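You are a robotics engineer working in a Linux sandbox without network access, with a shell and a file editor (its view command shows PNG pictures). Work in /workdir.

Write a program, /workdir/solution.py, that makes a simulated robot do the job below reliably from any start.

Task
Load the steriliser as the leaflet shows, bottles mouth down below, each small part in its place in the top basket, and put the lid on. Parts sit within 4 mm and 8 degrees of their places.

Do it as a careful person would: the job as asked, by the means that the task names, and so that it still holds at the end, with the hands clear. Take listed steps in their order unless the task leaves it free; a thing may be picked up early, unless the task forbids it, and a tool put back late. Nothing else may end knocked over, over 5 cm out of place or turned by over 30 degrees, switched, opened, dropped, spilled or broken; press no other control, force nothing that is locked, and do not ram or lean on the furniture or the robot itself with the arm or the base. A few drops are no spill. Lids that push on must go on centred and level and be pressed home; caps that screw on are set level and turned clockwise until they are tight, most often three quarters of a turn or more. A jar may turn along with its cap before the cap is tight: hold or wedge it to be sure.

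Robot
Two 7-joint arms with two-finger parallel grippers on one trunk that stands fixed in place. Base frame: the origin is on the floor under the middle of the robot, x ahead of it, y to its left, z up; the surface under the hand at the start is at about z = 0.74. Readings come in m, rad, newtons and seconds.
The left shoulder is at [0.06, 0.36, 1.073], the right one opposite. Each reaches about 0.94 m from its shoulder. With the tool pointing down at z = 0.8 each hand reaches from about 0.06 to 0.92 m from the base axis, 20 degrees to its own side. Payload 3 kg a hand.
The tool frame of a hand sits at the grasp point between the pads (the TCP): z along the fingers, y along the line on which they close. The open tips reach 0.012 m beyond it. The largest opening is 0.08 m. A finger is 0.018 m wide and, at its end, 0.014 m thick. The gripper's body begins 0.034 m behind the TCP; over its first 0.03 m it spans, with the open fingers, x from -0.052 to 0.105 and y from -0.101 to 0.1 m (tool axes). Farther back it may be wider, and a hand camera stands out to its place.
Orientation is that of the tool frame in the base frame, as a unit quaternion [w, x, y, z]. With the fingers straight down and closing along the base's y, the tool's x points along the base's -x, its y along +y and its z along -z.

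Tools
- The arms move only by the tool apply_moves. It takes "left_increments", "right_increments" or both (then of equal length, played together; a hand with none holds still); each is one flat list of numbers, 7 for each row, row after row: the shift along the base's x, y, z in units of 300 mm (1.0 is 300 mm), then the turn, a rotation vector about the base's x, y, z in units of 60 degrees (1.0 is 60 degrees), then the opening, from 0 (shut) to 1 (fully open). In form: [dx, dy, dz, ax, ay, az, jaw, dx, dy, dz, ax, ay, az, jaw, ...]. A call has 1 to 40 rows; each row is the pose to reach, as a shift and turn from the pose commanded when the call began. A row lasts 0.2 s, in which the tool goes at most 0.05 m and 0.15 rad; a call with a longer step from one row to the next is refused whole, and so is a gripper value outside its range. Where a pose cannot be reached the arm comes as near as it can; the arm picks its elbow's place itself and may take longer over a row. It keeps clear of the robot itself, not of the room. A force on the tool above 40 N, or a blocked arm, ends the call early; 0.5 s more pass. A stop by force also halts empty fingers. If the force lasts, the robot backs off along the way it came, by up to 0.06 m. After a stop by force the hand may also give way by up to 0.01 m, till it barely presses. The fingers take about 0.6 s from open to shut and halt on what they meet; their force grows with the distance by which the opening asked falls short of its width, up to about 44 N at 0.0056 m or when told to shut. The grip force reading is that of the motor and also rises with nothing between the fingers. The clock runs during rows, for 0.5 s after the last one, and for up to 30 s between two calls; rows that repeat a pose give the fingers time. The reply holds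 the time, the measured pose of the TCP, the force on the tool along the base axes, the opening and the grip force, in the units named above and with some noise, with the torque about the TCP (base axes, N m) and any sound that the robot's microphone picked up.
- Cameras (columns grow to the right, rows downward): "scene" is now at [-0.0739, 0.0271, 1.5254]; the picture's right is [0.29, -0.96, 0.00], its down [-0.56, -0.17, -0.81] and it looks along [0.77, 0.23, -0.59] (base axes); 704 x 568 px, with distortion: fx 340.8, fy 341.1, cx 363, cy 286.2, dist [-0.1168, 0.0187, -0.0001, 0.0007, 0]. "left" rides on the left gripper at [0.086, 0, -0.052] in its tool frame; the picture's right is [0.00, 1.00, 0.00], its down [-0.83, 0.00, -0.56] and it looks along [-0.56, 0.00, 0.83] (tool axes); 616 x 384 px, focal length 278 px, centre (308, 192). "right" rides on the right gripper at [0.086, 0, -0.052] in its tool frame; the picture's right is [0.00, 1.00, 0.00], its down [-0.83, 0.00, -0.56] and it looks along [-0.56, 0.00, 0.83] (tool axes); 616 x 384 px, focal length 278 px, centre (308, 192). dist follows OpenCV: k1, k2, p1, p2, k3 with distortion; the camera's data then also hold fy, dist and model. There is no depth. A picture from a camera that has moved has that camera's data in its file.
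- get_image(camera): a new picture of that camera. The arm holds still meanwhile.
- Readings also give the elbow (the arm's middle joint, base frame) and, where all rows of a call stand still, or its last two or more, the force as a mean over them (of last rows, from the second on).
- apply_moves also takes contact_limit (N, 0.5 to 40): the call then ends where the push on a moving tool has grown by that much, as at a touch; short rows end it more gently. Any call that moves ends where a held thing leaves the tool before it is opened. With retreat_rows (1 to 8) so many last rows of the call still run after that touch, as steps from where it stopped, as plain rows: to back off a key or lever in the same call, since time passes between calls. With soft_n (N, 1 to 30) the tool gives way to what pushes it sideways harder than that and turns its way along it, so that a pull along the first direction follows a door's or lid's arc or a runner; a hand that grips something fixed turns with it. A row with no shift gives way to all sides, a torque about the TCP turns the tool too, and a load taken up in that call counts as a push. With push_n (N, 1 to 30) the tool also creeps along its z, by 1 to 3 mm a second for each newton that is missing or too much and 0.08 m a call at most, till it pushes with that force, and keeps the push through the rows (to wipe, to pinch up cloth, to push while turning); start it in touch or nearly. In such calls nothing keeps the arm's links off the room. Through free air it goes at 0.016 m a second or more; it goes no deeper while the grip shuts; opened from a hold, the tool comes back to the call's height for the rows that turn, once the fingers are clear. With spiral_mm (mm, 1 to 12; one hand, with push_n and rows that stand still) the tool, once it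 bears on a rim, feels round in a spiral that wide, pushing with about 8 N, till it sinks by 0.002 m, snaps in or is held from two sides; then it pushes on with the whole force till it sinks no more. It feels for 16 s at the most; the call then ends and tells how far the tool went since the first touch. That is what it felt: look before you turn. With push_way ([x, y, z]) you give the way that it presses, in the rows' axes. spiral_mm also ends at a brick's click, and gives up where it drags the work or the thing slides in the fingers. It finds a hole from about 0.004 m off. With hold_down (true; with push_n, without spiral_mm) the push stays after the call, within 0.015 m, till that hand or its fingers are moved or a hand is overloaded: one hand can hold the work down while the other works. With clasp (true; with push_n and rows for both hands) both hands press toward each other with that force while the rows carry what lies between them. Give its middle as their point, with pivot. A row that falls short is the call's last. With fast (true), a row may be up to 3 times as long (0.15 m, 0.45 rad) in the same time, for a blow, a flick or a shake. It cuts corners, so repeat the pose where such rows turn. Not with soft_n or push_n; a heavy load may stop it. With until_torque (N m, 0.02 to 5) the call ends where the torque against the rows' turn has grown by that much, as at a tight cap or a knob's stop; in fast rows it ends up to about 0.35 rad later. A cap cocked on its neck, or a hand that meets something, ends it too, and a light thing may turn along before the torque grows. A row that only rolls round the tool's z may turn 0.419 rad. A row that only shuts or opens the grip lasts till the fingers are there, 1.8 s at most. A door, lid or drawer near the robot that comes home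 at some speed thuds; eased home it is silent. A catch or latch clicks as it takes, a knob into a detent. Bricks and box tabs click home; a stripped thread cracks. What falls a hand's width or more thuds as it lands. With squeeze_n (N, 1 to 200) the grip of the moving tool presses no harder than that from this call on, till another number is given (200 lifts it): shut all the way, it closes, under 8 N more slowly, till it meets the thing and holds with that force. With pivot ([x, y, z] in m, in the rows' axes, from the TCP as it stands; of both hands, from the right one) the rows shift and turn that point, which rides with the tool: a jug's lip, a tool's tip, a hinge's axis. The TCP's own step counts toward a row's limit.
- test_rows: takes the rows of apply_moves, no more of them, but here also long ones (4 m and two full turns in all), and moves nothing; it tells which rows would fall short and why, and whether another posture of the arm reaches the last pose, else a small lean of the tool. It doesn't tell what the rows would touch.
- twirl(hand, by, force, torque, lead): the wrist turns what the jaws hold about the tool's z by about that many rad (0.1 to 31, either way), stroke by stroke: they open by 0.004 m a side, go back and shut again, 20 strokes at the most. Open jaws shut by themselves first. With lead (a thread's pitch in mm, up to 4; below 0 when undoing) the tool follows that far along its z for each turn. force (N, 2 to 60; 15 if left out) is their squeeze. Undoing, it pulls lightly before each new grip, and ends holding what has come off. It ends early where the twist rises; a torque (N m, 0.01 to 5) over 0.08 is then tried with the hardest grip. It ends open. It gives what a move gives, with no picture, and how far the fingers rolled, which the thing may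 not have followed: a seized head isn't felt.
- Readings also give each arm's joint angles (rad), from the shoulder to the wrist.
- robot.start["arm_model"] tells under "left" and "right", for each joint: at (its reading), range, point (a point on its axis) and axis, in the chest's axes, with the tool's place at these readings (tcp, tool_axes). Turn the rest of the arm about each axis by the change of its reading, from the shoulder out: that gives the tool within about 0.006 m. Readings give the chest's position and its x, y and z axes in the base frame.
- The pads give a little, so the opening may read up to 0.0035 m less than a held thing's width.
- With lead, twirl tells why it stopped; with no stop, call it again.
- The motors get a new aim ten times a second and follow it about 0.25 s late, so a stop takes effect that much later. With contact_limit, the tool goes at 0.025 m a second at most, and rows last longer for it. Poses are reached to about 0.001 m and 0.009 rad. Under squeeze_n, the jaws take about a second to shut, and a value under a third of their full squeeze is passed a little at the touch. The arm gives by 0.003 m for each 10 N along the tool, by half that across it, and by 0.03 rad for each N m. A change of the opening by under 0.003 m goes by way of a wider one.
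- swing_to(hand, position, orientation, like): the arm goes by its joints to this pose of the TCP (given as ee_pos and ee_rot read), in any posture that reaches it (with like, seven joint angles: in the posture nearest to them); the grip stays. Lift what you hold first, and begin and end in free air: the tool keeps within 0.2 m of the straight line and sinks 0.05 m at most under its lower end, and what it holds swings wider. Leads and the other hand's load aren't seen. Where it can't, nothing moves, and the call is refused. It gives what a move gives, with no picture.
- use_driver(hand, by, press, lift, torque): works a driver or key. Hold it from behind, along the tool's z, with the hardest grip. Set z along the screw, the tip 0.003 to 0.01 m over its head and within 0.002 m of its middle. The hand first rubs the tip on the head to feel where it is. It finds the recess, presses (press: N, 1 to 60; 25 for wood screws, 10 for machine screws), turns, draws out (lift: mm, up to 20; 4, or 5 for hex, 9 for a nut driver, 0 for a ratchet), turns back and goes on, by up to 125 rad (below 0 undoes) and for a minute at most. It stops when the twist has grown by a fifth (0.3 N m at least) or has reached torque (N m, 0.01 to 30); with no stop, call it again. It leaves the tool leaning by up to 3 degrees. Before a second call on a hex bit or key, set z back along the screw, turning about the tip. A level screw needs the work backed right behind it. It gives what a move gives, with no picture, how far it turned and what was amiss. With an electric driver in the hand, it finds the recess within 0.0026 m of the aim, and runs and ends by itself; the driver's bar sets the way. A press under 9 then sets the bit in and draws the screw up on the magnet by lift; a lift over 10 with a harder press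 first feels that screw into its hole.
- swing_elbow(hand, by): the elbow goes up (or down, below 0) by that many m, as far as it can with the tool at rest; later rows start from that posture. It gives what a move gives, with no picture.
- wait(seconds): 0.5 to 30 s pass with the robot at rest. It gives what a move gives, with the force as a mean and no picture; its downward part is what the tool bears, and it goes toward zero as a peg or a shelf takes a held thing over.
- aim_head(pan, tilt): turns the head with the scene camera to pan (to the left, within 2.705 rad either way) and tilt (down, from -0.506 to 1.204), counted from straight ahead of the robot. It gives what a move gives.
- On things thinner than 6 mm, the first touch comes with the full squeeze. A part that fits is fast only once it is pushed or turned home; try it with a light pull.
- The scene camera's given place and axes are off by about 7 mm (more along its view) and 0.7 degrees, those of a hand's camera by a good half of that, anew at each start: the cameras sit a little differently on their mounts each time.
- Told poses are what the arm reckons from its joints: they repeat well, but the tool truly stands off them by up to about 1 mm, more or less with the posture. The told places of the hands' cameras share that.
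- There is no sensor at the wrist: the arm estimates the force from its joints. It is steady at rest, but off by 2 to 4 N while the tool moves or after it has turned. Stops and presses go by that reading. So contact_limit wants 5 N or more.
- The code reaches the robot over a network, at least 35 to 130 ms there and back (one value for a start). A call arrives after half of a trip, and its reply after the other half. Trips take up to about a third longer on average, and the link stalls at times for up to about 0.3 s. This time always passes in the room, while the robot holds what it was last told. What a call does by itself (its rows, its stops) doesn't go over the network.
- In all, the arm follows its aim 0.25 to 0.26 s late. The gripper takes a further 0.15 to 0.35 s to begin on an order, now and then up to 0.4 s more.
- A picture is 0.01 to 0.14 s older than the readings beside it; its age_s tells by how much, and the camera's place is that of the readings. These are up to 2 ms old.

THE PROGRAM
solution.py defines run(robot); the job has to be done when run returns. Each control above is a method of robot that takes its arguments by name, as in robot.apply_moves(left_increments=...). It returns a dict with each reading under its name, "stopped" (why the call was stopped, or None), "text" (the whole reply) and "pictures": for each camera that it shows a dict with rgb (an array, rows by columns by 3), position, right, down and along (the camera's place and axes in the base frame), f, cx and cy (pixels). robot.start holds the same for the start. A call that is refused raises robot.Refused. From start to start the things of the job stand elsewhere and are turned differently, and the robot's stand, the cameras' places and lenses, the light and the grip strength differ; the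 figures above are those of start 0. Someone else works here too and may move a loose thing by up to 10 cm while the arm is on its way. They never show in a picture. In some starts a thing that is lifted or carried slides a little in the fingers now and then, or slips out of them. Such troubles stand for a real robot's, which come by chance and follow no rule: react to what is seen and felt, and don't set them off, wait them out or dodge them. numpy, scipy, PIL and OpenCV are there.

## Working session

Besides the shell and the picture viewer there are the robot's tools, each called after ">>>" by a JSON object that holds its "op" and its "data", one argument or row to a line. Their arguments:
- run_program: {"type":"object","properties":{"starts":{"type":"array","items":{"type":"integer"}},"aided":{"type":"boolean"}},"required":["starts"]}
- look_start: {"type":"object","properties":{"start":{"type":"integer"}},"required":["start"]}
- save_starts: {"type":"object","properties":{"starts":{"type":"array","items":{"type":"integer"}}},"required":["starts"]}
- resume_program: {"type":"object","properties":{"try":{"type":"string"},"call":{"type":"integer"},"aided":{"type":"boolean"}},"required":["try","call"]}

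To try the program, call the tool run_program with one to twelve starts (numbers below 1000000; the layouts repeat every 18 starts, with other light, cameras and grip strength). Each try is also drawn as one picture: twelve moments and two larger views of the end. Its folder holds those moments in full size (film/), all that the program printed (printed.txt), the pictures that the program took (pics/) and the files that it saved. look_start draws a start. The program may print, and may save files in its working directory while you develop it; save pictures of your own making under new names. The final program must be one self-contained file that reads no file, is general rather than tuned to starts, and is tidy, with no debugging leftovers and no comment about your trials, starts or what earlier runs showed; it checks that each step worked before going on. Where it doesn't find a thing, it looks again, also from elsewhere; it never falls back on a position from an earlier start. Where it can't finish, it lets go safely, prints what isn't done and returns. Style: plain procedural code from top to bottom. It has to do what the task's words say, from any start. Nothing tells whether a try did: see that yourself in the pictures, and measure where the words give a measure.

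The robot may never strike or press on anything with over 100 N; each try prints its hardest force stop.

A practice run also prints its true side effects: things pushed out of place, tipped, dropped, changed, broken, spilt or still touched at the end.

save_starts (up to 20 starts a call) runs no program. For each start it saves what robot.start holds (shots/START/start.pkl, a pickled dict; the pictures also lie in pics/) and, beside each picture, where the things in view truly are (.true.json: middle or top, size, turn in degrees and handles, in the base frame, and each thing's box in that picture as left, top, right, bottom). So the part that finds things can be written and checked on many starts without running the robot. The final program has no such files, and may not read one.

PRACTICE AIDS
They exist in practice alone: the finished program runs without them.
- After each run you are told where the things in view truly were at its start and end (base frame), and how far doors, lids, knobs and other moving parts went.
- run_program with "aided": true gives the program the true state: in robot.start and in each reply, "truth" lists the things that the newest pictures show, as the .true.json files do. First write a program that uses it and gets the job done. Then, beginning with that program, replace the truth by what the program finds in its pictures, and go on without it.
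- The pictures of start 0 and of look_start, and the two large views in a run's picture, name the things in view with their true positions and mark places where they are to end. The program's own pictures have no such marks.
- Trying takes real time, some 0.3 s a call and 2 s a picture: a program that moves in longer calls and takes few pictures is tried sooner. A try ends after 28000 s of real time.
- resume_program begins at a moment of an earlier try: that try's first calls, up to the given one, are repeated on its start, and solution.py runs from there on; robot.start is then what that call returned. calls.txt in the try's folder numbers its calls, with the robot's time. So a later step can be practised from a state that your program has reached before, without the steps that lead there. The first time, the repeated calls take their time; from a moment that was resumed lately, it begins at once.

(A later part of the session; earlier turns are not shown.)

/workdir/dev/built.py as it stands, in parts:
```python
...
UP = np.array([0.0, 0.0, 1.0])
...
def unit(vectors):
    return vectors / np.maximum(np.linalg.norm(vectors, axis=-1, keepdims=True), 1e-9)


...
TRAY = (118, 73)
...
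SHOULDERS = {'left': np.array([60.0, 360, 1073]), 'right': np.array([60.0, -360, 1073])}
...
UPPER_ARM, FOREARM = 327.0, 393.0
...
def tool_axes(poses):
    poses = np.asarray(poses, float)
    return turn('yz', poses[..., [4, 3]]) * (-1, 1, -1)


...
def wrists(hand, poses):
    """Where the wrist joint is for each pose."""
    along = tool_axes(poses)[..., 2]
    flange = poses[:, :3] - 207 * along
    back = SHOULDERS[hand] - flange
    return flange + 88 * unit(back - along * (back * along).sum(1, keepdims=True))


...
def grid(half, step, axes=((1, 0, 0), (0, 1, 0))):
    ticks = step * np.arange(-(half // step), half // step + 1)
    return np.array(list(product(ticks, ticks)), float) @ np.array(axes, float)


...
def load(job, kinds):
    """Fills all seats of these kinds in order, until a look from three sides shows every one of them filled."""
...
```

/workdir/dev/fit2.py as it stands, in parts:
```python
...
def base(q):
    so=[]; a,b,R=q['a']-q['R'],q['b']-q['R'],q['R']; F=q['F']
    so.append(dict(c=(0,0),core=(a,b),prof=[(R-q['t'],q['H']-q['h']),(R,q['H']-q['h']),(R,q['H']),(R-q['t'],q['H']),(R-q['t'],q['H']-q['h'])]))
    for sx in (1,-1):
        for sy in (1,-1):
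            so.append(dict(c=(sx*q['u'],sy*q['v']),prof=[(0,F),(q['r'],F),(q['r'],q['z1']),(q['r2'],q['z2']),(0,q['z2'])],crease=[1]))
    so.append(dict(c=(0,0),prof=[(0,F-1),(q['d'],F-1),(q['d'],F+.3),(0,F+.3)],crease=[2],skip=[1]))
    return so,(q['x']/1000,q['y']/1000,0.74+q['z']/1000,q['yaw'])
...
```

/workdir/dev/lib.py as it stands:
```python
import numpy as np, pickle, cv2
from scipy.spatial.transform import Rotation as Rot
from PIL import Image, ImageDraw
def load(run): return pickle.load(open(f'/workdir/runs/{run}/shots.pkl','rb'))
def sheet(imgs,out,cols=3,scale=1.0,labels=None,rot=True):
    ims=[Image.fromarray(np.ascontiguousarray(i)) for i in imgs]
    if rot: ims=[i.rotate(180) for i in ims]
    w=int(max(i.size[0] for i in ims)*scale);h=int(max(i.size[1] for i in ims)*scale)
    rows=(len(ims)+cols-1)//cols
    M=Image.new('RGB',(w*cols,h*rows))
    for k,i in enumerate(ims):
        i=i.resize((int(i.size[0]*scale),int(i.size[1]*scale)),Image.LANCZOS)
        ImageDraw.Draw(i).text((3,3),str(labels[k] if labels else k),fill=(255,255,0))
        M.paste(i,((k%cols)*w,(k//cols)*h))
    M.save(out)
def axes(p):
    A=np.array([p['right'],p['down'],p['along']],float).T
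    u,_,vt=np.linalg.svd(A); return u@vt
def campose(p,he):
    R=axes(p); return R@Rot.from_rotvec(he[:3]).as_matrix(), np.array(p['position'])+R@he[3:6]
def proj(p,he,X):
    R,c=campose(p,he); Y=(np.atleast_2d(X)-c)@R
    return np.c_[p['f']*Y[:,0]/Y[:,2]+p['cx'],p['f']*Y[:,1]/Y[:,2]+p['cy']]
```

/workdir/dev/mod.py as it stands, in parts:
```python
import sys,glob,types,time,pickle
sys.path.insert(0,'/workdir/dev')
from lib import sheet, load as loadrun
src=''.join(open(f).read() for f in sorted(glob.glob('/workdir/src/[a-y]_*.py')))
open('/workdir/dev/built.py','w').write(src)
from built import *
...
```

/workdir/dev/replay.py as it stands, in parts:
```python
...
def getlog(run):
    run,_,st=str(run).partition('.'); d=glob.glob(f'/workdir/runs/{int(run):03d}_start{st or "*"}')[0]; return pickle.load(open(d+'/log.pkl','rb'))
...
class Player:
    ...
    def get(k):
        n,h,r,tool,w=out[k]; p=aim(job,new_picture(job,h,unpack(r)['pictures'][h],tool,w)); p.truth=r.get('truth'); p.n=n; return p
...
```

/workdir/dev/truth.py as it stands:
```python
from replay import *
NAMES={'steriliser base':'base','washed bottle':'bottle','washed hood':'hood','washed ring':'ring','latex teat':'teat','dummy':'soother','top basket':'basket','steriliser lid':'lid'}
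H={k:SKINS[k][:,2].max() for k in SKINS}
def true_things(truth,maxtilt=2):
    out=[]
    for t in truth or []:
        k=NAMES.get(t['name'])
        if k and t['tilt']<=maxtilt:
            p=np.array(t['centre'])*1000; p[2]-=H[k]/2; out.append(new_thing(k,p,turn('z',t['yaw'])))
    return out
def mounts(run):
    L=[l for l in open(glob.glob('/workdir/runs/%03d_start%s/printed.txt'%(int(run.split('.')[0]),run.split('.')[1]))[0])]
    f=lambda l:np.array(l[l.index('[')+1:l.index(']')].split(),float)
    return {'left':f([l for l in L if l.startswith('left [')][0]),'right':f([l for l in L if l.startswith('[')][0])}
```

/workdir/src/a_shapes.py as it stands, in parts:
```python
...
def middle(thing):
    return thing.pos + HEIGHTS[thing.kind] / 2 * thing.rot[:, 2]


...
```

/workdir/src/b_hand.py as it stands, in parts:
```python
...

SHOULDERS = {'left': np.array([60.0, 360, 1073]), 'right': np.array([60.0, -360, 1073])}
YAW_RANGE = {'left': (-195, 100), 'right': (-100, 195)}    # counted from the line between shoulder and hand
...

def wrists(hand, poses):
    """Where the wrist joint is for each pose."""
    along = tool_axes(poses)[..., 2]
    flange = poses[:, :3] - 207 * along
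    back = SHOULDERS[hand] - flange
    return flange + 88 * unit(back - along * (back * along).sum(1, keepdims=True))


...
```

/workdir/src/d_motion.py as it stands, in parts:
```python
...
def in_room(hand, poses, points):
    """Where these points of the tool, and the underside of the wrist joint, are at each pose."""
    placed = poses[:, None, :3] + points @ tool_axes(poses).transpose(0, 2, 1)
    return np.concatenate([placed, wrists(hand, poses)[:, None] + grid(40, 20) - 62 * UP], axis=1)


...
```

```bash
cd /workdir/dev && cat > t37.py <<'E'
from replay import *
st,log=getlog(sys.argv[1])
for n,(name,kw,r) in enumerate(log):
    if int(sys.argv[2])<=n+1<=int(sys.argv[3]):
        if 'right_ee_pos' in r: print(n+1,name,r['time_s'],np.round(np.array(r['right_ee_pos'])*1000),np.round(r['right_joint angles'],1),'elbow',np.round(np.array(r['right_elbow'])*1000),(r['stopped'] or '')[:150],len(kw.get('right_increments',[]))//7)
        else: print(n+1,name)
E
python3 t37.py 19.125 40 56;python3 t37.py 19.125 72 76; python3 t37.py 19.121 81 85; grep -h "leant" ../runs/*/printed.txt | wc -l;  grep -l "leant" ../runs/*/printed.txt
```

```text
40 apply_moves 121.6 [ 654.  -91. 1046.] [0.2 0.4 0.2 1.7 0.  1.2 1.3] elbow [ 239. -305. 1340.]  22
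41 get_image
42 apply_moves 133.9 [ 705. -159.  940.] [-0.   0.6  0.5  1.6 -0.6  1.1 -1.1] elbow [ 300. -331. 1293.]  28
43 apply_moves 137.2 [ 825. -178.  822.] [-0.   1.   0.4  1.3 -0.9  0.8 -1.9] elbow [ 370. -338. 1173.]  14
44 get_image
45 apply_moves 140.2 [ 826. -180.  785.] [-0.   1.1  0.4  1.2 -0.9  0.8 -1.9] elbow [ 377. -334. 1148.] stopped in row 4 (right hand): the force on the tool changed by as much as was asked; the commanded pose now lies on the row's line, as far along as t 5
46 apply_moves 141.2 [ 826. -180.  785.] [-0.   1.1  0.4  1.2 -0.9  0.8 -1.9] elbow [ 377. -334. 1148.]  2
47 apply_moves 142.6 [ 825. -178.  822.] [-0.   1.   0.4  1.3 -0.9  0.8 -1.9] elbow [ 370. -337. 1174.]  4
48 apply_moves 148.7 [ 732. -225.  967.] [-0.1  0.6  0.4  1.5 -0.3  1.2 -0.7] elbow [ 303. -352. 1291.]  25
49 get_image
50 apply_moves 154.1 [718. -66. 967.] [0.3 0.7 0.2 1.4 0.  1.1 1.3] elbow [ 306. -279. 1272.]  23
51 get_image
52 apply_moves 162.6 [ 599. -155.  938.] [ 0.   0.3  0.5  2.1 -0.6  0.9 -1.1] elbow [ 227. -324. 1351.]  31
53 apply_moves 166.3 [ 826. -179.  825.] [ 0.   1.   0.4  1.3 -0.8  0.8 -1.9] elbow [ 368. -328. 1178.]  16
54 get_image
55 apply_moves 169.5 [ 827. -179.  783.] [ 0.   1.1  0.3  1.2 -0.8  0.7 -1.9] elbow [ 375. -324. 1151.] stopped in row 4 (right hand): the force on the tool changed by as much as was asked; the commanded pose now lies on the row's line, as far along as t 5
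56 apply_moves 170.5 [ 826. -179.  783.] [ 0.   1.1  0.3  1.2 -0.8  0.7 -1.9] elbow [ 375. -324. 1151.]  2
72 apply_moves 220.5 [ 600. -155.  937.] [ 0.2  0.3  0.2  2.1 -0.5  0.9 -1.1] elbow [ 219. -307. 1353.]  31
73 apply_moves 224.4 [ 826. -179.  824.] [ 0.1  1.   0.2  1.3 -0.6  0.7 -2. ] elbow [ 363. -306. 1183.]  17
74 get_image
75 apply_moves 227.7 [ 831. -179.  788.] [ 0.1  1.1  0.2  1.2 -0.6  0.7 -1.9] elbow [ 370. -303. 1157.] stopped in row 5 (right hand): the arm was blocked (forearm on something outside); the commanded pose is now the measured one 5
76 apply_moves 228.7 [ 832. -179.  788.] [ 0.1  1.1  0.2  1.2 -0.6  0.7 -1.9] elbow [ 371. -303. 1156.]  2
81 apply_moves 232.8 [720. -88. 916.] [ 0.1  0.6  0.5  1.7 -1.   0.8 -1.5] elbow [ 306. -310. 1281.]  29
82 apply_moves 235.0 [831. -86. 826.] [ 0.1  1.1  0.4  1.2 -1.1  0.7 -1.8] elbow [ 369. -291. 1154.]  8
83 get_image
84 apply_moves 237.8 [834. -86. 799.] [ 0.1  1.2  0.4  1.1 -1.1  0.7 -1.8] elbow [ 373. -290. 1132.] stopped in row 4 (right hand): the arm was blocked (forearm on something outside); the commanded pose is now the measured one 5
85 apply_moves 238.8 [834. -86. 799.] [ 0.1  1.2  0.4  1.1 -1.1  0.7 -1.8] elbow [ 373. -290. 1132.]  2
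78
../runs/005_start0/printed.txt
../runs/019_start121/printed.txt
../runs/019_start125/printed.txt
```

View /workdir/runs/019_start125/film.png

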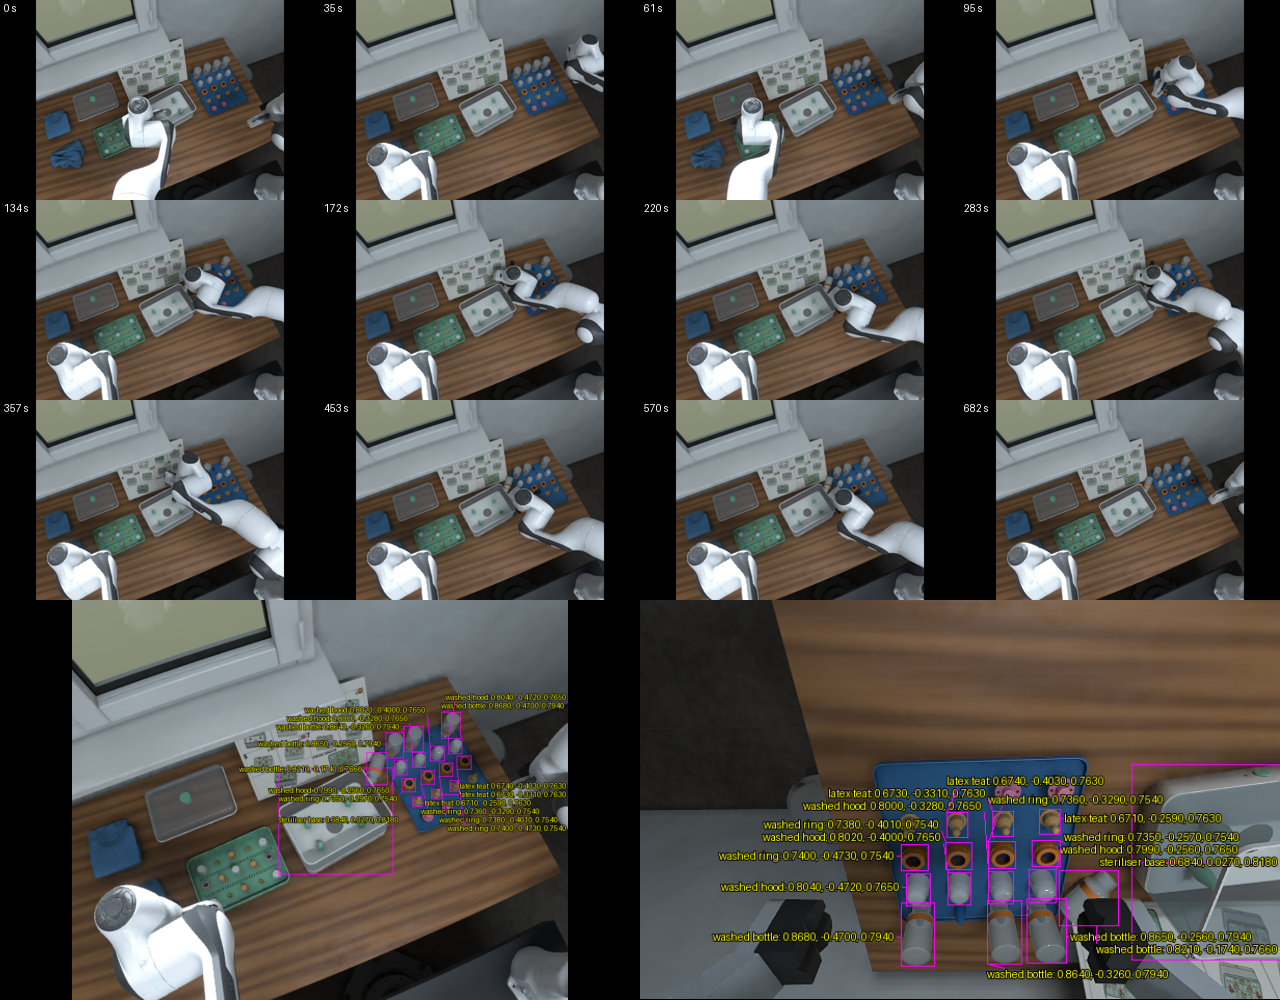

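```bash
cd /workdir/dev && cat > t39.py <<'E'
from truth import *
np.set_printoptions(suppress=True,linewidth=200,precision=1)
def fk(st,r,hand):
    M=st['arm_model'][hand]; J=M['joints'] if 'joints' in M else M
    R=np.eye(3); t=np.zeros(3); out=[]
    for j,q in zip(J,r[hand+'_joint angles']):
        p=R@np.array(j['point'])+t; a=R@np.array(j['axis']); out.append((p,a))
        S=Rotation.from_rotvec(a*(q-j['at'])).as_matrix(); R=S@R; t=S@(t-p)+p
    c=np.array(r['chest position']); A=np.array(r['chest axes']).T
    return [(1000*(c+A@p),A@a) for p,a in out]
if __name__=='__main__':
    st,log=getlog('19.125'); print(str(st['arm_model'])[:400]); print([k for k in log[0][2]])
    for run,ns in (('19.125',(1,45,55,75)),('19.121',(84,95))):
        st,log=getlog(run)
        for n in ns:
            r=log[n-1][2]
            for h in ('right','left')[:1+(n==1)]:
                F=fk(st,r,h); print(run,n,h,'wrist',F[5][0],'axis6',F[5][1].round(2),'fore',F[4][1].round(2),'p4',F[4][0],'p7',F[6][0])
E
python3 t39.py
```

```text
{'left': {'at': [0.20944, 0.14731, 0.12549, 2.04186, -0.02304, 0.95312, 0.34715], 'range': [[-2.86234, 2.86234], [-1.72788, 1.72788], [-2.86234, 2.86234], [0.10472, 3.03687], [-2.86234, 2.86234], [-0.57596, 3.12414], [-3.64774, 2.07694]], 'point': [[0.06, 0.36, 0.0], [0.06, 0.36, 0.0], [0.1054, 0.3504, 0.3126], [0.1824, 0.3234, 0.3006], [0.5225, 0.2026, 0.1456], [0.5225, 0.2026, 0.1456], [0.6053, 
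['stopped', 'text', 'time_s', 'left_ee_pos', 'left_ee_rot', 'left_wrist_force', 'left_wrist_torque', 'left_grip_width', 'left_grip_force', 'left_joint angles', 'left_elbow', 'right_ee_pos', 'right_ee_rot', 'right_wrist_force', 'right_wrist_torque', 'right_grip_width', 'right_grip_force', 'right_joint angles', 'right_elbow', "left joints allow a turn about the tool's z of", 'chest position', 'chest axes', 'truth', 'pictures']Traceback (most recent call last):
  File "/workdir/dev/t39.py", line 18, in <module>
    F=fk(st,r,h); print(run,n,h,'wrist',F[5][0],'axis6',F[5][1].round(2),'fore',F[4][1].round(2),'p4',F[4][0],'p7',F[6][0])
  File "/workdir/dev/t39.py", line 7, in fk
    p=R@np.array(j['point'])+t; a=R@np.array(j['axis']); out.append((p,a))
                 ~^^^^^^^^^
TypeError: string indices must be integers, not 'str'
```

```bash
cd /workdir/dev && sed -i "s/J=M\['joints'\] if 'joints' in M else M/J=[dict(at=a,point=p,axis=x) for a,p,x in zip(M['at'],M['point'],M['axis'])]/; s/st,log=getlog('19.125'); print.*/pass/" t39.py && python3 t39.py; grep -h "leant" ../runs/005_start0/printed.txt | head -3 | cut -c1-200
```

```text
19.125 1 right wrist [ 322.6 -327.6 1311.6] axis6 [-0.1  1.  -0. ] fore [ 0.9  0.1 -0.4] p4 [ 322.6 -327.6 1311.6] p7 [ 410.2 -322.6 1204.4]
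19.125 1 left wrist [ 470.4  436.2 1283.5] axis6 [-0.2  1.   0. ] fore [-0.9 -0.1  0.5] p4 [ 470.4  436.2 1283.5] p7 [ 548.   449.9 1169.6]
19.125 45 right wrist [ 703.5 -206.7  971.3] axis6 [-0.6  0.7 -0.3] fore [ 0.7  0.4 -0.6] p4 [ 703.5 -206.7  971.3] p7 [ 796.7 -163.1  878.6]
19.125 55 right wrist [ 702.3 -205.   969.3] axis6 [-0.6  0.7 -0.3] fore [ 0.7  0.3 -0.6] p4 [ 702.3 -205.   969.3] p7 [ 797.6 -163.   877.9]
19.125 75 right wrist [ 700.  -200.1  969.8] axis6 [-0.6  0.8 -0.3] fore [ 0.7  0.3 -0.7] p4 [ 700.  -200.1  969.8] p7 [ 800.3 -162.5  881.9]
19.121 84 right wrist [ 691.8 -128.5  967.5] axis6 [-0.7  0.5 -0.5] fore [ 0.7  0.4 -0.6] p4 [ 691.8 -128.5  967.5] p7 [786.3 -70.  884.8]
19.121 95 right wrist [ 716.6 -129.6  991.6] axis6 [-0.6  0.7 -0.4] fore [ 0.8  0.4 -0.5] p4 [ 716.6 -129.6  991.6] p7 [817.3 -87.9 906.1]
l t194.4 [0.9035 0.5455 0.85  ] err [-4.2 -0.3 -2. ] rot 1.0 F [0.7, 1.2, -2.2] w 0.0475 0.1 stopped in row 6 (left hand): the arm was blocked; the commanded pose is now the measured one ['the left wr
l t195.7 [0.9035 0.5455 0.794 ] err [0.7 0.1 1.6] rot 0.2 F [0.3, 2.0, 1.1] w 0.0475 0.1 None ['the left wrist leant on something, up to 21 N']
```

```bash
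cd /workdir/dev && cat > t40.py <<'E'
from t39 import *
def dist(P,base,H):
    q=(P-base.pos)@base.rot; d=np.maximum(abs(q[:,:2])-TRAY,0); r=np.linalg.norm(d,axis=1)-22; z=q[:,2]-H
    return np.where((r<0)&(z<0),np.maximum(r,z),np.hypot(np.maximum(r,0),np.maximum(z,0))).min()
def bulge(F,sign):
    w,a=F[5]; u=unit(np.cross(a,UP)); v=np.cross(a,u)
    return np.array([w+sign*s*a+R*(np.cos(t)*u+np.sin(t)*v) for s,R in ((-45,45),(0,50),(40,50),(80,50),(115,45),(128,25)) for t in np.arange(16)*np.pi/8])
for run in sys.argv[1:]:
    st,log=getlog(run); base=None; res=[]; H=156
    for n,(name,kw,r) in enumerate(log):
        for t in true_things(r.get('truth')):
            if t.kind=='base': base=t
        if 'left_increments' in kw and 'squeeze_n' in kw: H=180
        if base is None or 'right_ee_pos' not in r: continue
        for h,sg in (('right',1),('left',-1),('left',1)):
            if h+'_increments' in kw:
                F=fk(st,r,h); res.append((round(dist(bulge(F,sg),base,H)),n+1,h[0]+'+-'[sg<0],round(r[h+'_joint angles'][4],1)))
    res.sort(); out=[]
    for x in res:
        if all(abs(x[1]-o[1])>3 for o in out): out.append(x)
    print(run,out[:5])
E
python3 t40.py 19.125 19.121 19.120 19.123 18.110 18.112 18.113 18.118 18.119 16.30 16.32 16.33 16.100 16.101 16.102 16.103 16.104 16.105 15.17 15.3 15.4 15.5 15.8
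```

```text
19.125 [(-5, 216, 'r+', 0.1), (-5, 225, 'r+', 0.1), (-4, 76, 'r+', -0.6), (-4, 175, 'r+', 0.0), (-4, 185, 'r+', 0.0)]
19.121 [(-4, 108, 'r+', -0.5), (-2, 104, 'r+', -0.5), (-2, 203, 'r+', -0.2), (-1, 85, 'r+', -1.1), (0, 183, 'r+', -0.8)]
19.120 [(62, 77, 'l-', 0.2), (73, 211, 'r+', -0.9), (74, 130, 'r+', -0.3), (94, 277, 'l-', -0.2), (99, 171, 'r+', -0.5)]
19.123 [(7, 155, 'r+', -0.4), (13, 195, 'r+', -0.3), (13, 225, 'r+', -0.3), (38, 185, 'r+', -0.1), (54, 135, 'r+', -0.3)]
18.110 [(42, 256, 'r+', -0.3), (48, 191, 'r+', -0.5), (64, 125, 'r+', -0.2), (67, 139, 'r+', -1.0), (67, 250, 'r+', 0.4)]
18.112 [(10, 311, 'r+', 0.1), (11, 219, 'r+', 1.1), (26, 241, 'r+', -0.2), (39, 301, 'r+', 0.1), (45, 167, 'r+', -0.8)]
18.113 [(21, 114, 'r+', -0.2), (25, 274, 'r+', -0.6), (59, 179, 'r+', -0.6), (61, 264, 'r+', -0.9), (69, 189, 'r+', -0.0)]
18.118 [(35, 137, 'r+', -0.1), (46, 208, 'r+', -0.8), (48, 254, 'r+', -0.1), (64, 157, 'r+', -0.4), (76, 81, 'l-', 0.1)]
18.119 [(66, 302, 'r+', -1.2), (80, 298, 'r+', -1.4), (83, 32, 'r+', -0.2), (90, 77, 'l-', 0.2), (95, 58, 'r+', -0.2)]
16.30 [(61, 77, 'l-', 0.2), (70, 196, 'r+', -0.8), (72, 124, 'r+', -0.3), (84, 154, 'r+', -0.3), (104, 33, 'r+', -0.3)]
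16.32 [(27, 124, 'r+', -0.4), (33, 204, 'r+', -0.6), (53, 164, 'r+', -0.4), (58, 104, 'r+', -0.2), (80, 134, 'r+', -0.3)]
16.33 [(4, 124, 'r+', -0.3), (19, 164, 'r+', -0.4), (34, 299, 'r+', -0.9), (50, 104, 'r+', -0.3), (68, 144, 'r+', -0.5)]
16.100 [(55, 127, 'r+', -0.5), (59, 198, 'r+', -1.1), (64, 137, 'r+', -0.9), (75, 80, 'l-', 0.1), (86, 58, 'r+', -0.8)]
16.101 [(41, 174, 'r+', -0.2), (68, 208, 'r+', -0.9), (69, 193, 'r+', -1.0), (70, 124, 'r+', -0.3), (71, 164, 'r+', -0.0)]
16.102 [(64, 77, 'l-', 0.2), (71, 199, 'r+', -0.8), (79, 164, 'r+', -0.2), (90, 125, 'r+', -0.3), (104, 32, 'r+', -0.2)]
16.103 [(34, 141, 'r+', -0.2), (50, 223, 'r+', -0.7), (59, 217, 'r+', -0.9), (62, 75, 'r+', -0.6), (62, 94, 'l-', 0.3)]
16.104 [(18, 204, 'r+', -0.2), (27, 124, 'r+', -0.7), (59, 164, 'r+', -0.5), (66, 104, 'r+', -0.4), (69, 215, 'r+', -0.2)]
16.105 [(4, 124, 'r+', -0.4), (20, 166, 'r+', -0.5), (24, 229, 'r+', -0.6), (53, 104, 'r+', -0.3), (73, 144, 'r+', -0.6)]
15.17 [(42, 205, 'r+', -0.4), (75, 115, 'r+', -0.6), (76, 78, 'l-', 0.2), (79, 165, 'r+', -0.5), (98, 39, 'r+', -0.2)]
15.3 [(33, 204, 'r+', -0.4), (40, 124, 'r+', -0.6), (54, 154, 'r+', -0.7), (82, 104, 'r+', -0.4), (85, 224, 'r+', -0.4)]
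15.4 [(13, 224, 'r+', -0.1), (22, 124, 'r+', -0.2), (44, 154, 'r+', -0.4), (46, 205, 'r+', -0.1), (57, 104, 'r+', -0.1)]
15.5 [(31, 221, 'r+', -0.7), (35, 180, 'r+', -0.2), (40, 139, 'r+', -0.3), (64, 211, 'r+', -0.9), (74, 92, 'l-', 0.1)]
15.8 [(25, 203, 'r+', -0.0), (42, 133, 'r+', -0.4), (66, 153, 'r+', -0.4), (69, 233, 'r+', -0.1), (72, 113, 'r+', -0.0)]
```

```bash
cd /workdir/dev && cat > t41.py <<'E'
from t39 import *
import os
if not os.path.exists('/tmp/arm.pkl'):
    D=[]
    for d in sorted(glob.glob('/workdir/runs/01[5689]_*')):
        st,log=pickle.load(open(d+'/log.pkl','rb'))
        for name,kw,r in log:
            for h in SHOULDERS:
                if h+'_increments' in kw:
                    F=fk(st,r,h); A=Rotation.from_quat(r[h+'_ee_rot'],scalar_first=True).as_matrix()
                    D.append((h,np.r_[1000*np.array(r[h+'_ee_pos']),np.degrees(np.arctan2(-A[0,1],A[1,1])),np.degrees(np.arctan2(A[2,0],-A[2,2]))],F[5][0],F[5][1],1000*np.array(r[h+'_elbow']),np.array(r[h+'_joint angles']),F[4][1]))
    pickle.dump(D,open('/tmp/arm.pkl','wb'))
D=pickle.load(open('/tmp/arm.pkl','rb'))
def predict(hand,poses,swivel,droop):
    along=tool_axes(poses)[...,2]; flange=poses[:,:3]-207*along; S=SHOULDERS[hand]; side=1 if hand=='right' else -1
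    back=S-flange
    for _ in range(3):
        wrist=flange+88*unit(back-along*(back*along).sum(1,keepdims=True)); arm=wrist-S; L=np.linalg.norm(arm,axis=1,keepdims=True)
        corner=np.arccos(np.clip((FOREARM**2+L**2-UPPER_ARM**2)/(2*FOREARM*L),-1,1))+np.radians(droop)
        inward=side*unit(np.cross(UP,arm)); over=side*np.cross(arm/L,inward)
        back=-np.cos(corner)*arm/L+np.sin(corner)*(np.cos(np.radians(swivel))*over-np.sin(np.radians(swivel))*inward)
    wrist=flange+88*unit(back-along*(back*along).sum(1,keepdims=True))
    return wrist,side*unit(np.cross(back,along))
for hand,zmax in (('right',830),('right',2000),('left',2000)):
    S=[d for d in D if d[0]==hand and d[1][2]<zmax]; P,W,A=(np.array([d[i] for d in S]) for i in (1,2,3)); sg=1 if hand=='right' else -1
    e=np.linalg.norm(wrists(hand,P)-W,axis=1); print(hand,len(S),'old wrist err',np.percentile(e,[50,90,99]))
    for sw in (-10,0,10,20,30):
        w,a=predict(hand,P,sw,12); a*=np.sign(np.median((a*A*sg).sum(1))); e=(w+110*a)-(W+110*A*sg)
        print('  swivel',sw,'wrist',np.percentile(np.linalg.norm(w-W,axis=1),[50,90,99]),'bulge',np.percentile(np.linalg.norm(e,axis=1),[50,90,99]),'z',np.percentile(e[:,2],[1,10,50,90,99]),np.median((predict(hand,P,sw,12)[1]*A*sg).sum(1)).round())
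E
python3 t41.py
```

```text
right 1137 old wrist err [18.2 38.3 72. ]
  swivel -10 wrist [32.  50.5 77.9] bulge [ 51.4  80.8 124.2] z [-18.5  -5.1  -0.    5.4  23.6] -1.0
  swivel 0 wrist [17.  33.4 71.2] bulge [ 27.1  53.3 113.7] z [-10.1  -2.1  -0.    2.9  23. ] -1.0
  swivel 10 wrist [ 7.9 23.7 68.5] bulge [ 12.8  37.9 109.5] z [-4.9 -1.3 -0.   2.2 25.3] -1.0
  swivel 20 wrist [14.9 33.  77.6] bulge [ 24.   53.  124.4] z [-9.1 -2.9 -0.   3.4 28. ] -1.0
  swivel 30 wrist [25.  43.1 71.1] bulge [ 40.1  68.8 113.4] z [-15.6  -4.7  -0.    4.7  24.2] -1.0
right 3922 old wrist err [13.8 32.2 56.1]
  swivel -10 wrist [23.7 41.8 61.6] bulge [38.  66.9 99.1] z [-16.4  -2.5   0.1   6.4  19.2] -1.0
  swivel 0 wrist [13.  26.5 54.7] bulge [21.  42.5 87.7] z [-10.5  -1.3   0.1   3.9  13.3] -1.0
  swivel 10 wrist [ 6.3 18.1 49.2] bulge [10.2 29.2 78.1] z [-5.5 -1.1  0.1  2.2 10.3] -1.0
  swivel 20 wrist [ 9.7 26.4 53.5] bulge [15.5 42.2 85.3] z [-8.2 -1.9 -0.1  2.7 12.2] -1.0
  swivel 30 wrist [16.3 36.9 56.6] bulge [26.2 59.2 89.5] z [-14.4  -3.4  -0.1   4.   15.5] -1.0
left 1078 old wrist err [ 8.5 39.5 66.4]
  swivel -10 wrist [13.2 23.3 50.1] bulge [21.  37.4 80. ] z [-9.6 -3.9 -0.5  2.  28.2] -1.0
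  swivel 0 wrist [ 3.3 11.6 30. ] bulge [ 5.  18.6 47.7] z [-3.2 -1.2 -0.1  1.4 16.4] -1.0
  swivel 10 wrist [ 9.6 18.5 40.7] bulge [15.3 29.1 65.1] z [-3.9 -0.9  0.5  3.4 11. ] -1.0
  swivel 20 wrist [19.6 29.2 55.6] bulge [31.4 46.5 88.6] z [-7.1 -1.8  1.3  6.4 13.6] -1.0
  swivel 30 wrist [28.6 39.6 67. ] bulge [ 45.8  63.9 107. ] z [-9.1 -2.8  2.4  8.1 16.3] -1.0
```

```bash
cd /workdir && cp -r src /tmp/src_before_bulge && python3 - <<'E'
p='src/b_hand.py'; s=open(p).read()
old=s[s.index('def wrists('):]
new='''def square_to(vectors, axes):
    """The direction of what is left of each vector without its part along the axis."""
    return unit(vectors - axes * (vectors * axes).sum(-1, keepdims=True))


def wrists(hand, poses, back=None):
    """Where the wrist joint is for each pose. The forearm runs `back` from there, by default to the shoulder."""
    along = tool_axes(poses)[..., 2]
    flange = poses[:, :3] - 207 * along
    return flange + 88 * square_to(SHOULDERS[hand] - flange if back is None else back, along)


def forearms(hand, poses):
    """The direction from the wrist back to the elbow, which the arm keeps up and a little outward."""
    arm = SHOULDERS[hand] - wrists(hand, poses)
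    length = np.linalg.norm(arm, axis=1, keepdims=True)
    corner = np.arccos(np.clip((FOREARM ** 2 + length ** 2 - UPPER_ARM ** 2) / (2 * FOREARM * length), -1, 1)) + 0.21
    return np.cos(corner) * unit(arm) + np.sin(corner) * square_to(UP + (0, 0.1 * SIDES[hand], 0), unit(arm))


def wrist_housing(hand, poses):
    """Points under the housing of the wrist joint, which juts out toward the robot's middle."""
    along, back = tool_axes(poses)[..., 2], forearms(hand, poses)
    axes = np.stack([SIDES[hand] * unit(np.cross(back, along)), square_to(back, along)], axis=1)
    spread = np.array(list(product(range(-40, 126, 15), range(-40, 41, 20))))
    return wrists(hand, poses, back)[:, None] + spread @ axes - 62 * UP


def strain(hand, poses, closest=280):
    """How far the wrist is inside the arm's reach; below zero where a pose cannot be taken."""
    length = np.linalg.norm(wrists(hand, poses) - SHOULDERS[hand], axis=1)
    yaw = poses[:, 3] - np.degrees(np.arctan2(poses[:, 1] - SHOULDERS[hand][1], poses[:, 0] - SHOULDERS[hand][0]))
    return np.min([UPPER_ARM + FOREARM - 12 - length, length - closest,
                   yaw - YAW_RANGE[hand][0], YAW_RANGE[hand][1] - yaw], axis=0)


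def wrist_bend(hand, poses):
    """The sine of the angle by which the hand droops from the forearm. The joints wind up where it nears zero."""
    level = unit(np.cross(UP, wrists(hand, poses) - SHOULDERS[hand]))
    return (np.cross(tool_axes(poses)[..., 2], forearms(hand, poses)) * level).sum(1)
'''
s=s.replace(old,new).replace("SHOULDERS = {'left': np.array([60.0, 360, 1073]), 'right': np.array([60.0, -360, 1073])}","SIDES = {'left': 1, 'right': -1}\nSHOULDERS = {hand: np.array([60.0, 360 * side, 1073]) for hand, side in SIDES.items()}")
open(p,'w').write(s)
p='src/d_motion.py'; s=open(p).read()
s=s.replace("wrists(hand, poses)[:, None] + grid(40, 20) - 62 * UP], axis=1)","wrist_housing(hand, poses)], axis=1)")
open(p,'w').write(s)
E
cd dev; cat > t42.py <<'E'
from t39 import *
D=pickle.load(open('/tmp/arm.pkl','rb'))
old={}; exec(open('/tmp/src_before_bulge/a_shapes.py').read()+open('/tmp/src_before_bulge/b_hand.py').read(),old)
for hand in SHOULDERS:
    S=[d for d in D if d[0]==hand]; P,W,A=(np.array([d[i] for d in S]) for i in (1,2,3)); sg=-SIDES[hand]
    e=wrist_housing(hand,P)[:,52]+62*UP-(W+110*A*sg)
    print(hand,np.percentile(np.linalg.norm(e,axis=1),[50,90,99]),np.percentile(e[:,2],[1,10,50,90,99]),'bend',np.percentile(100*(wrist_bend(hand,P)-old['wrist_bend'](hand,P)),[0,1,50,99,100]))
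E
python3 t42.py
```

```text
left [12.4 32.5 64.2] [-2.5 -0.7  0.4  8.2 23.9] bend [-0.3 -0.3 -0.1  0.2  0.2]
right [12.8 33.2 78.1] [-6.3 -0.9  0.2  3.1 12.3] bend [-0.4 -0.3 -0.   0.1  0.2]
```

```bash
cd /workdir/dev && (timeout 560 python3 fake.py 0,1,2,3,4,5,6,7,8 > /tmp/a.txt 2>&1 &) ; sleep 2; timeout 560 python3 fake.py 15,9,10,11,12,13,14,16,17 > /tmp/b.txt 2>&1; sleep 10; cat /tmp/a.txt /tmp/b.txt | sed 's/|ba .*|ri \(.*\)/ &/' | python3 -c "
import sys,re
for l in sys.stdin:
    if 'rows' not in l: print(l.strip()[:150]) if 'loaded' not in l else 0; continue
    head=' '.join(l.split()[:7]); items=l.split(None,7)[7].strip().split('|')
    print(head,' | '.join(i for i in items if float(i.split()[1])>45 or 'NOSEAT' in i or i[2]=='L' and i[:2] not in('ba','li')))
"
```

```text
0 rows 1383 calls 162 cpu 47 ho 63 t10+2/-15 d15 | liL 62 t42+0/35
1 rows 1432 calls 164 cpu 44 te 82 t22+0/-20 d1 | te 55 t22+0/-5 | ho 91 t10+6/35 d12 | ho 54 t10+4/5 d14 | ho 56 t10+4/-5 d14 | ho 53 t10+5/-5 d13 | liL 57 t42+0/35
2 rows 1498 calls 164 cpu 51 bo 66 t75+1/-30 d6 | ri 56 t2.5+4/-15 d2 | ri 47 t2.5+0/-10 | te 103 t22+0/40 d1 | so 54 t31.5+0/35 | ho 146 t10+7/-40 d13 | ho 78 t10+4/25 d14 | liL 75 t42+0/40
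3 rows 1384 calls 162 cpu 54 ho 51 t10+3/-10 d14 | liL 68 t42+0/35
4 rows 1413 calls 162 cpu 47 ho 56 t10+2/-15 d15 | ho 52 t10+5/-5 d13 | liL 66 t42+0/45
5 rows 1413 calls 163 cpu 47 te 56 t4.5+0/-10 d4 | ho 78 t10+4/30 d14 | ho 54 t10+4/10 d14 | ho 51 t10+4/-5 d14 | liL 63 t42+0/35
6 rows 1419 calls 162 cpu 44 te 56 t4.5+0/-10 d4 | ho 79 t10+4/25 d14 | ho 46 t10+4/0 d14 | liL 60 t42+0/35
7 rows 1396 calls 162 cpu 53 ho 56 t10+2/-15 d14 | liL 63 t42+0/40
8 rows 1391 calls 162 cpu 50 ho 58 t10+2/-15 d14 | liL 69 t42+0/30
15 rows 1421 calls 163 cpu 53 ho 48 t10+4/5 d14 | liL 56 t42+0/40
9 rows 1459 calls 163 cpu 48 te 46 t4.5+0/-10 d4 | ho 76 t10+4/20 d14 | liL 50 t42+0/30
10 rows 1439 calls 163 cpu 51 te 72 t22+0/20 | ho 84 t10+4/30 d14 | ho 55 t10+4/10 d14 | liL 109 t42+0/45
11 rows 1430 calls 163 cpu 47 bo 54 t75+0/-25 d4 | te 88 t22+0/-20 d1 | so 48 t31.5+0/30 | ho 93 t10+0/35 d16 | ho 70 t10+4/20 d14 | liL 109 t42+0/40
12 rows 1442 calls 162 cpu 45 ho 73 t10+4/20 d14 | liL 59 t42+0/35
13 rows 1438 calls 162 cpu 50 te 50 t4.5+0/-20 | ho 87 t10+6/35 d12 | ho 62 t10+4/15 d14 | liL 77 t42+0/45
14 rows 1396 calls 162 cpu 46 ho 53 t10+3/-10 d14 | liL 62 t42+0/35
16 rows 1394 calls 162 cpu 51 ho 48 t10+4/-5 d14 | ho 49 t10+4/5 d14 | liL 61 t42+0/35
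17 rows 1423 calls 162 cpu 44 te 64 t22+0/-15 | te 48 t22+0/-5 | ho 69 t10+4/-20 d14 | ho 64 t10+4/-15 d14 | liL 61 t42+0/35
```

```bash
cd /workdir/dev && mkdir -p /tmp/olddev && cp mod.py fake.py lib.py /tmp/olddev/ && cd /tmp/olddev && sed -i "s#/workdir/src/#/tmp/src_before_bulge/#; s#/workdir/dev/built.py#/tmp/olddev/built.py#; s#sys.path.insert(0,'/workdir/dev')#sys.path.insert(0,'/tmp/olddev')#" mod.py && timeout 500 python3 fake.py 1,2,11,15,17 2>&1 | grep rows | cut -c1-600; echo; grep -h "^\(1\|2\|11\|15\|17\) rows" /tmp/a.txt /tmp/b.txt | cut -c1-600
```

```text
1 rows 1437 calls 164 cpu 16 bo 40 t75+0/-20 d2|bo 19 t75+0/-10|bo 25 t75+0/-15|bo 27 t75+0/-15|baL 0 t34+0/0|ri 35 t2.5+0/-10|ri 22 t2.5+0/-10|ri 11 t2.5+0/0|ri 26 t2.5+1/0|te 81 t22+0/-20 d1|te 55 t22+0/-5|te 16 t4.5+0/0|te 14 t4.5+0/0|so 39 t31.5+0/20|so 4 t31.5+0/0|ho 91 t10+6/35 d12|ho 54 t10+4/5 d14|ho 56 t10+4/-5 d14|ho 43 t10+4/0 d14|liL 57 t42+0/35
2 rows 1495 calls 164 cpu 15 bo 66 t75+1/-30 d6|bo 43 t75+0/20 d4|bo 27 t75+1/15|bo 22 t75+0/15|baL 2 t34+0/0|ri 56 t2.5+4/-15 d2|ri 47 t2.5+0/-10|ri 10 t2.5+0/0 d4|ri 14 t2.5+4/0|te 103 t22+0/40 d1|te 36 t4.5+2/10 d1|te 33 t4.5+0/5 d7|te 19 t4.5+0/0|so 54 t31.5+0/35|so 3 t31.5+0/0|ho 146 t10+7/-40 d13|ho 78 t10+4/25 d14|ho 43 t10+4/0 d14|ho 43 t10+4/0 d14|liL 75 t42+0/40
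11 rows 1430 calls 163 cpu 16 bo 54 t75+0/-25 d4|bo 30 t75+0/-15|bo 14 t75+0/-10|bo 26 t75+0/-15|baL 1 t34+0/0|ri 36 t2.5+0/-10|ri 34 t2.5+0/-10|ri 20 t2.5+4/0|ri 13 t2.5+0/0|te 88 t22+0/-20 d1|te 35 t4.5+0/-5 d5|te 23 t4.5+0/0 d5|te 6 t4.5+0/0|so 48 t31.5+0/30|so 3 t31.5+0/0|ho 93 t10+0/35 d16|ho 70 t10+4/20 d14|ho 44 t10+4/0 d14|ho 40 t10+4/0 d14|liL 109 t42+0/40
15 rows 1391 calls 162 cpu 17 bo 2 t75+0/0|bo 0 t75+0/0|bo 4 t75+0/0|bo 8 t75+0/-5|baL 1 t34+0/0|ri 12 t2.5+0/-5|ri 2 t2.5+0/0|ri 11 t2.5+0/0|ri 16 t2.5+3/5|te 11 t4.5+0/0|te 14 t4.5+0/0|te 11 t4.5+0/0|te 14 t4.5+0/0|so 1 t31.5+0/0|so 1 t31.5+0/0|ho 42 t10+4/0 d14|ho 40 t10+4/0 d14|ho 40 t10+4/0 d14|ho 40 t10+4/0 d14|liL 56 t42+0/40
17 rows 1423 calls 162 cpu 16 bo 23 t75+0/-15|bo 24 t75+0/-10|bo 23 t75+0/-15|bo 21 t75+0/15|baL 1 t34+0/0|ri 23 t2.5+0/-5|ri 3 t2.5+0/0|ri 15 t2.5+2/-5|ri 23 t2.5+3/5|te 64 t22+0/-15|te 48 t22+0/-5|te 12 t4.5+0/0|te 19 t4.5+0/0 d2|so 16 t31.5+0/-5|so 2 t31.5+0/0|ho 69 t10+4/-20 d14|ho 64 t10+4/-15 d14|ho 40 t10+4/0 d14|ho 40 t10+4/0 d14|liL 61 t42+0/35

1 rows 1432 calls 164 cpu 44 bo 40 t75+0/-20 d2|bo 19 t75+0/-10|bo 25 t75+0/-15|bo 27 t75+0/-15|baL 0 t34+0/0|ri 35 t2.5+0/-10|ri 22 t2.5+0/-10|ri 14 t2.5+1/0|ri 32 t2.5+2/-10|te 82 t22+0/-20 d1|te 55 t22+0/-5|te 16 t4.5+0/0|te 14 t4.5+0/0|so 39 t31.5+0/20|so 4 t31.5+0/0|ho 91 t10+6/35 d12|ho 54 t10+4/5 d14|ho 56 t10+4/-5 d14|ho 53 t10+5/-5 d13|liL 57 t42+0/35
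2 rows 1498 calls 164 cpu 51 bo 66 t75+1/-30 d6|bo 43 t75+0/20 d4|bo 27 t75+1/15|bo 22 t75+0/15|baL 2 t34+0/0|ri 56 t2.5+4/-15 d2|ri 47 t2.5+0/-10|ri 10 t2.5+0/0 d4|ri 14 t2.5+4/0|te 103 t22+0/40 d1|te 36 t4.5+2/10 d1|te 33 t4.5+0/5 d7|te 19 t4.5+0/0|so 54 t31.5+0/35|so 3 t31.5+0/0|ho 146 t10+7/-40 d13|ho 78 t10+4/25 d14|ho 43 t10+4/0 d14|ho 43 t10+4/0 d14|liL 75 t42+0/40
15 rows 1421 calls 163 cpu 53 bo 2 t75+0/0|bo 0 t75+0/0|bo 4 t75+0/0|bo 8 t75+0/-5|baL 1 t34+0/0|ri 12 t2.5+0/-5|ri 2 t2.5+0/0|ri 14 t2.5+1/0|ri 35 t2.5+4/10 d2|te 14 t4.5+0/0|te 14 t4.5+0/0|te 11 t4.5+0/0|te 20 t4.5+0/5|so 1 t31.5+0/0|so 1 t31.5+0/0|ho 42 t10+4/0 d14|ho 40 t10+4/0 d14|ho 40 t10+4/0 d14|ho 48 t10+4/5 d14|liL 56 t42+0/40
11 rows 1430 calls 163 cpu 47 bo 54 t75+0/-25 d4|bo 30 t75+0/-15|bo 14 t75+0/-10|bo 26 t75+0/-15|baL 1 t34+0/0|ri 36 t2.5+0/-10|ri 34 t2.5+0/-10|ri 20 t2.5+4/0|ri 13 t2.5+0/0|te 88 t22+0/-20 d1|te 35 t4.5+0/-5 d5|te 23 t4.5+0/0 d5|te 6 t4.5+0/0|so 48 t31.5+0/30|so 3 t31.5+0/0|ho 93 t10+0/35 d16|ho 70 t10+4/20 d14|ho 44 t10+4/0 d14|ho 40 t10+4/0 d14|liL 109 t42+0/40
17 rows 1423 calls 162 cpu 44 bo 23 t75+0/-15|bo 24 t75+0/-10|bo 23 t75+0/-15|bo 21 t75+0/15|baL 1 t34+0/0|ri 23 t2.5+0/-5|ri 3 t2.5+0/0|ri 15 t2.5+2/-5|ri 23 t2.5+3/5|te 64 t22+0/-15|te 48 t22+0/-5|te 12 t4.5+0/0|te 19 t4.5+0/0 d2|so 16 t31.5+0/-5|so 2 t31.5+0/0|ho 69 t10+4/-20 d14|ho 64 t10+4/-15 d14|ho 40 t10+4/0 d14|ho 40 t10+4/0 d14|liL 61 t42+0/35
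```

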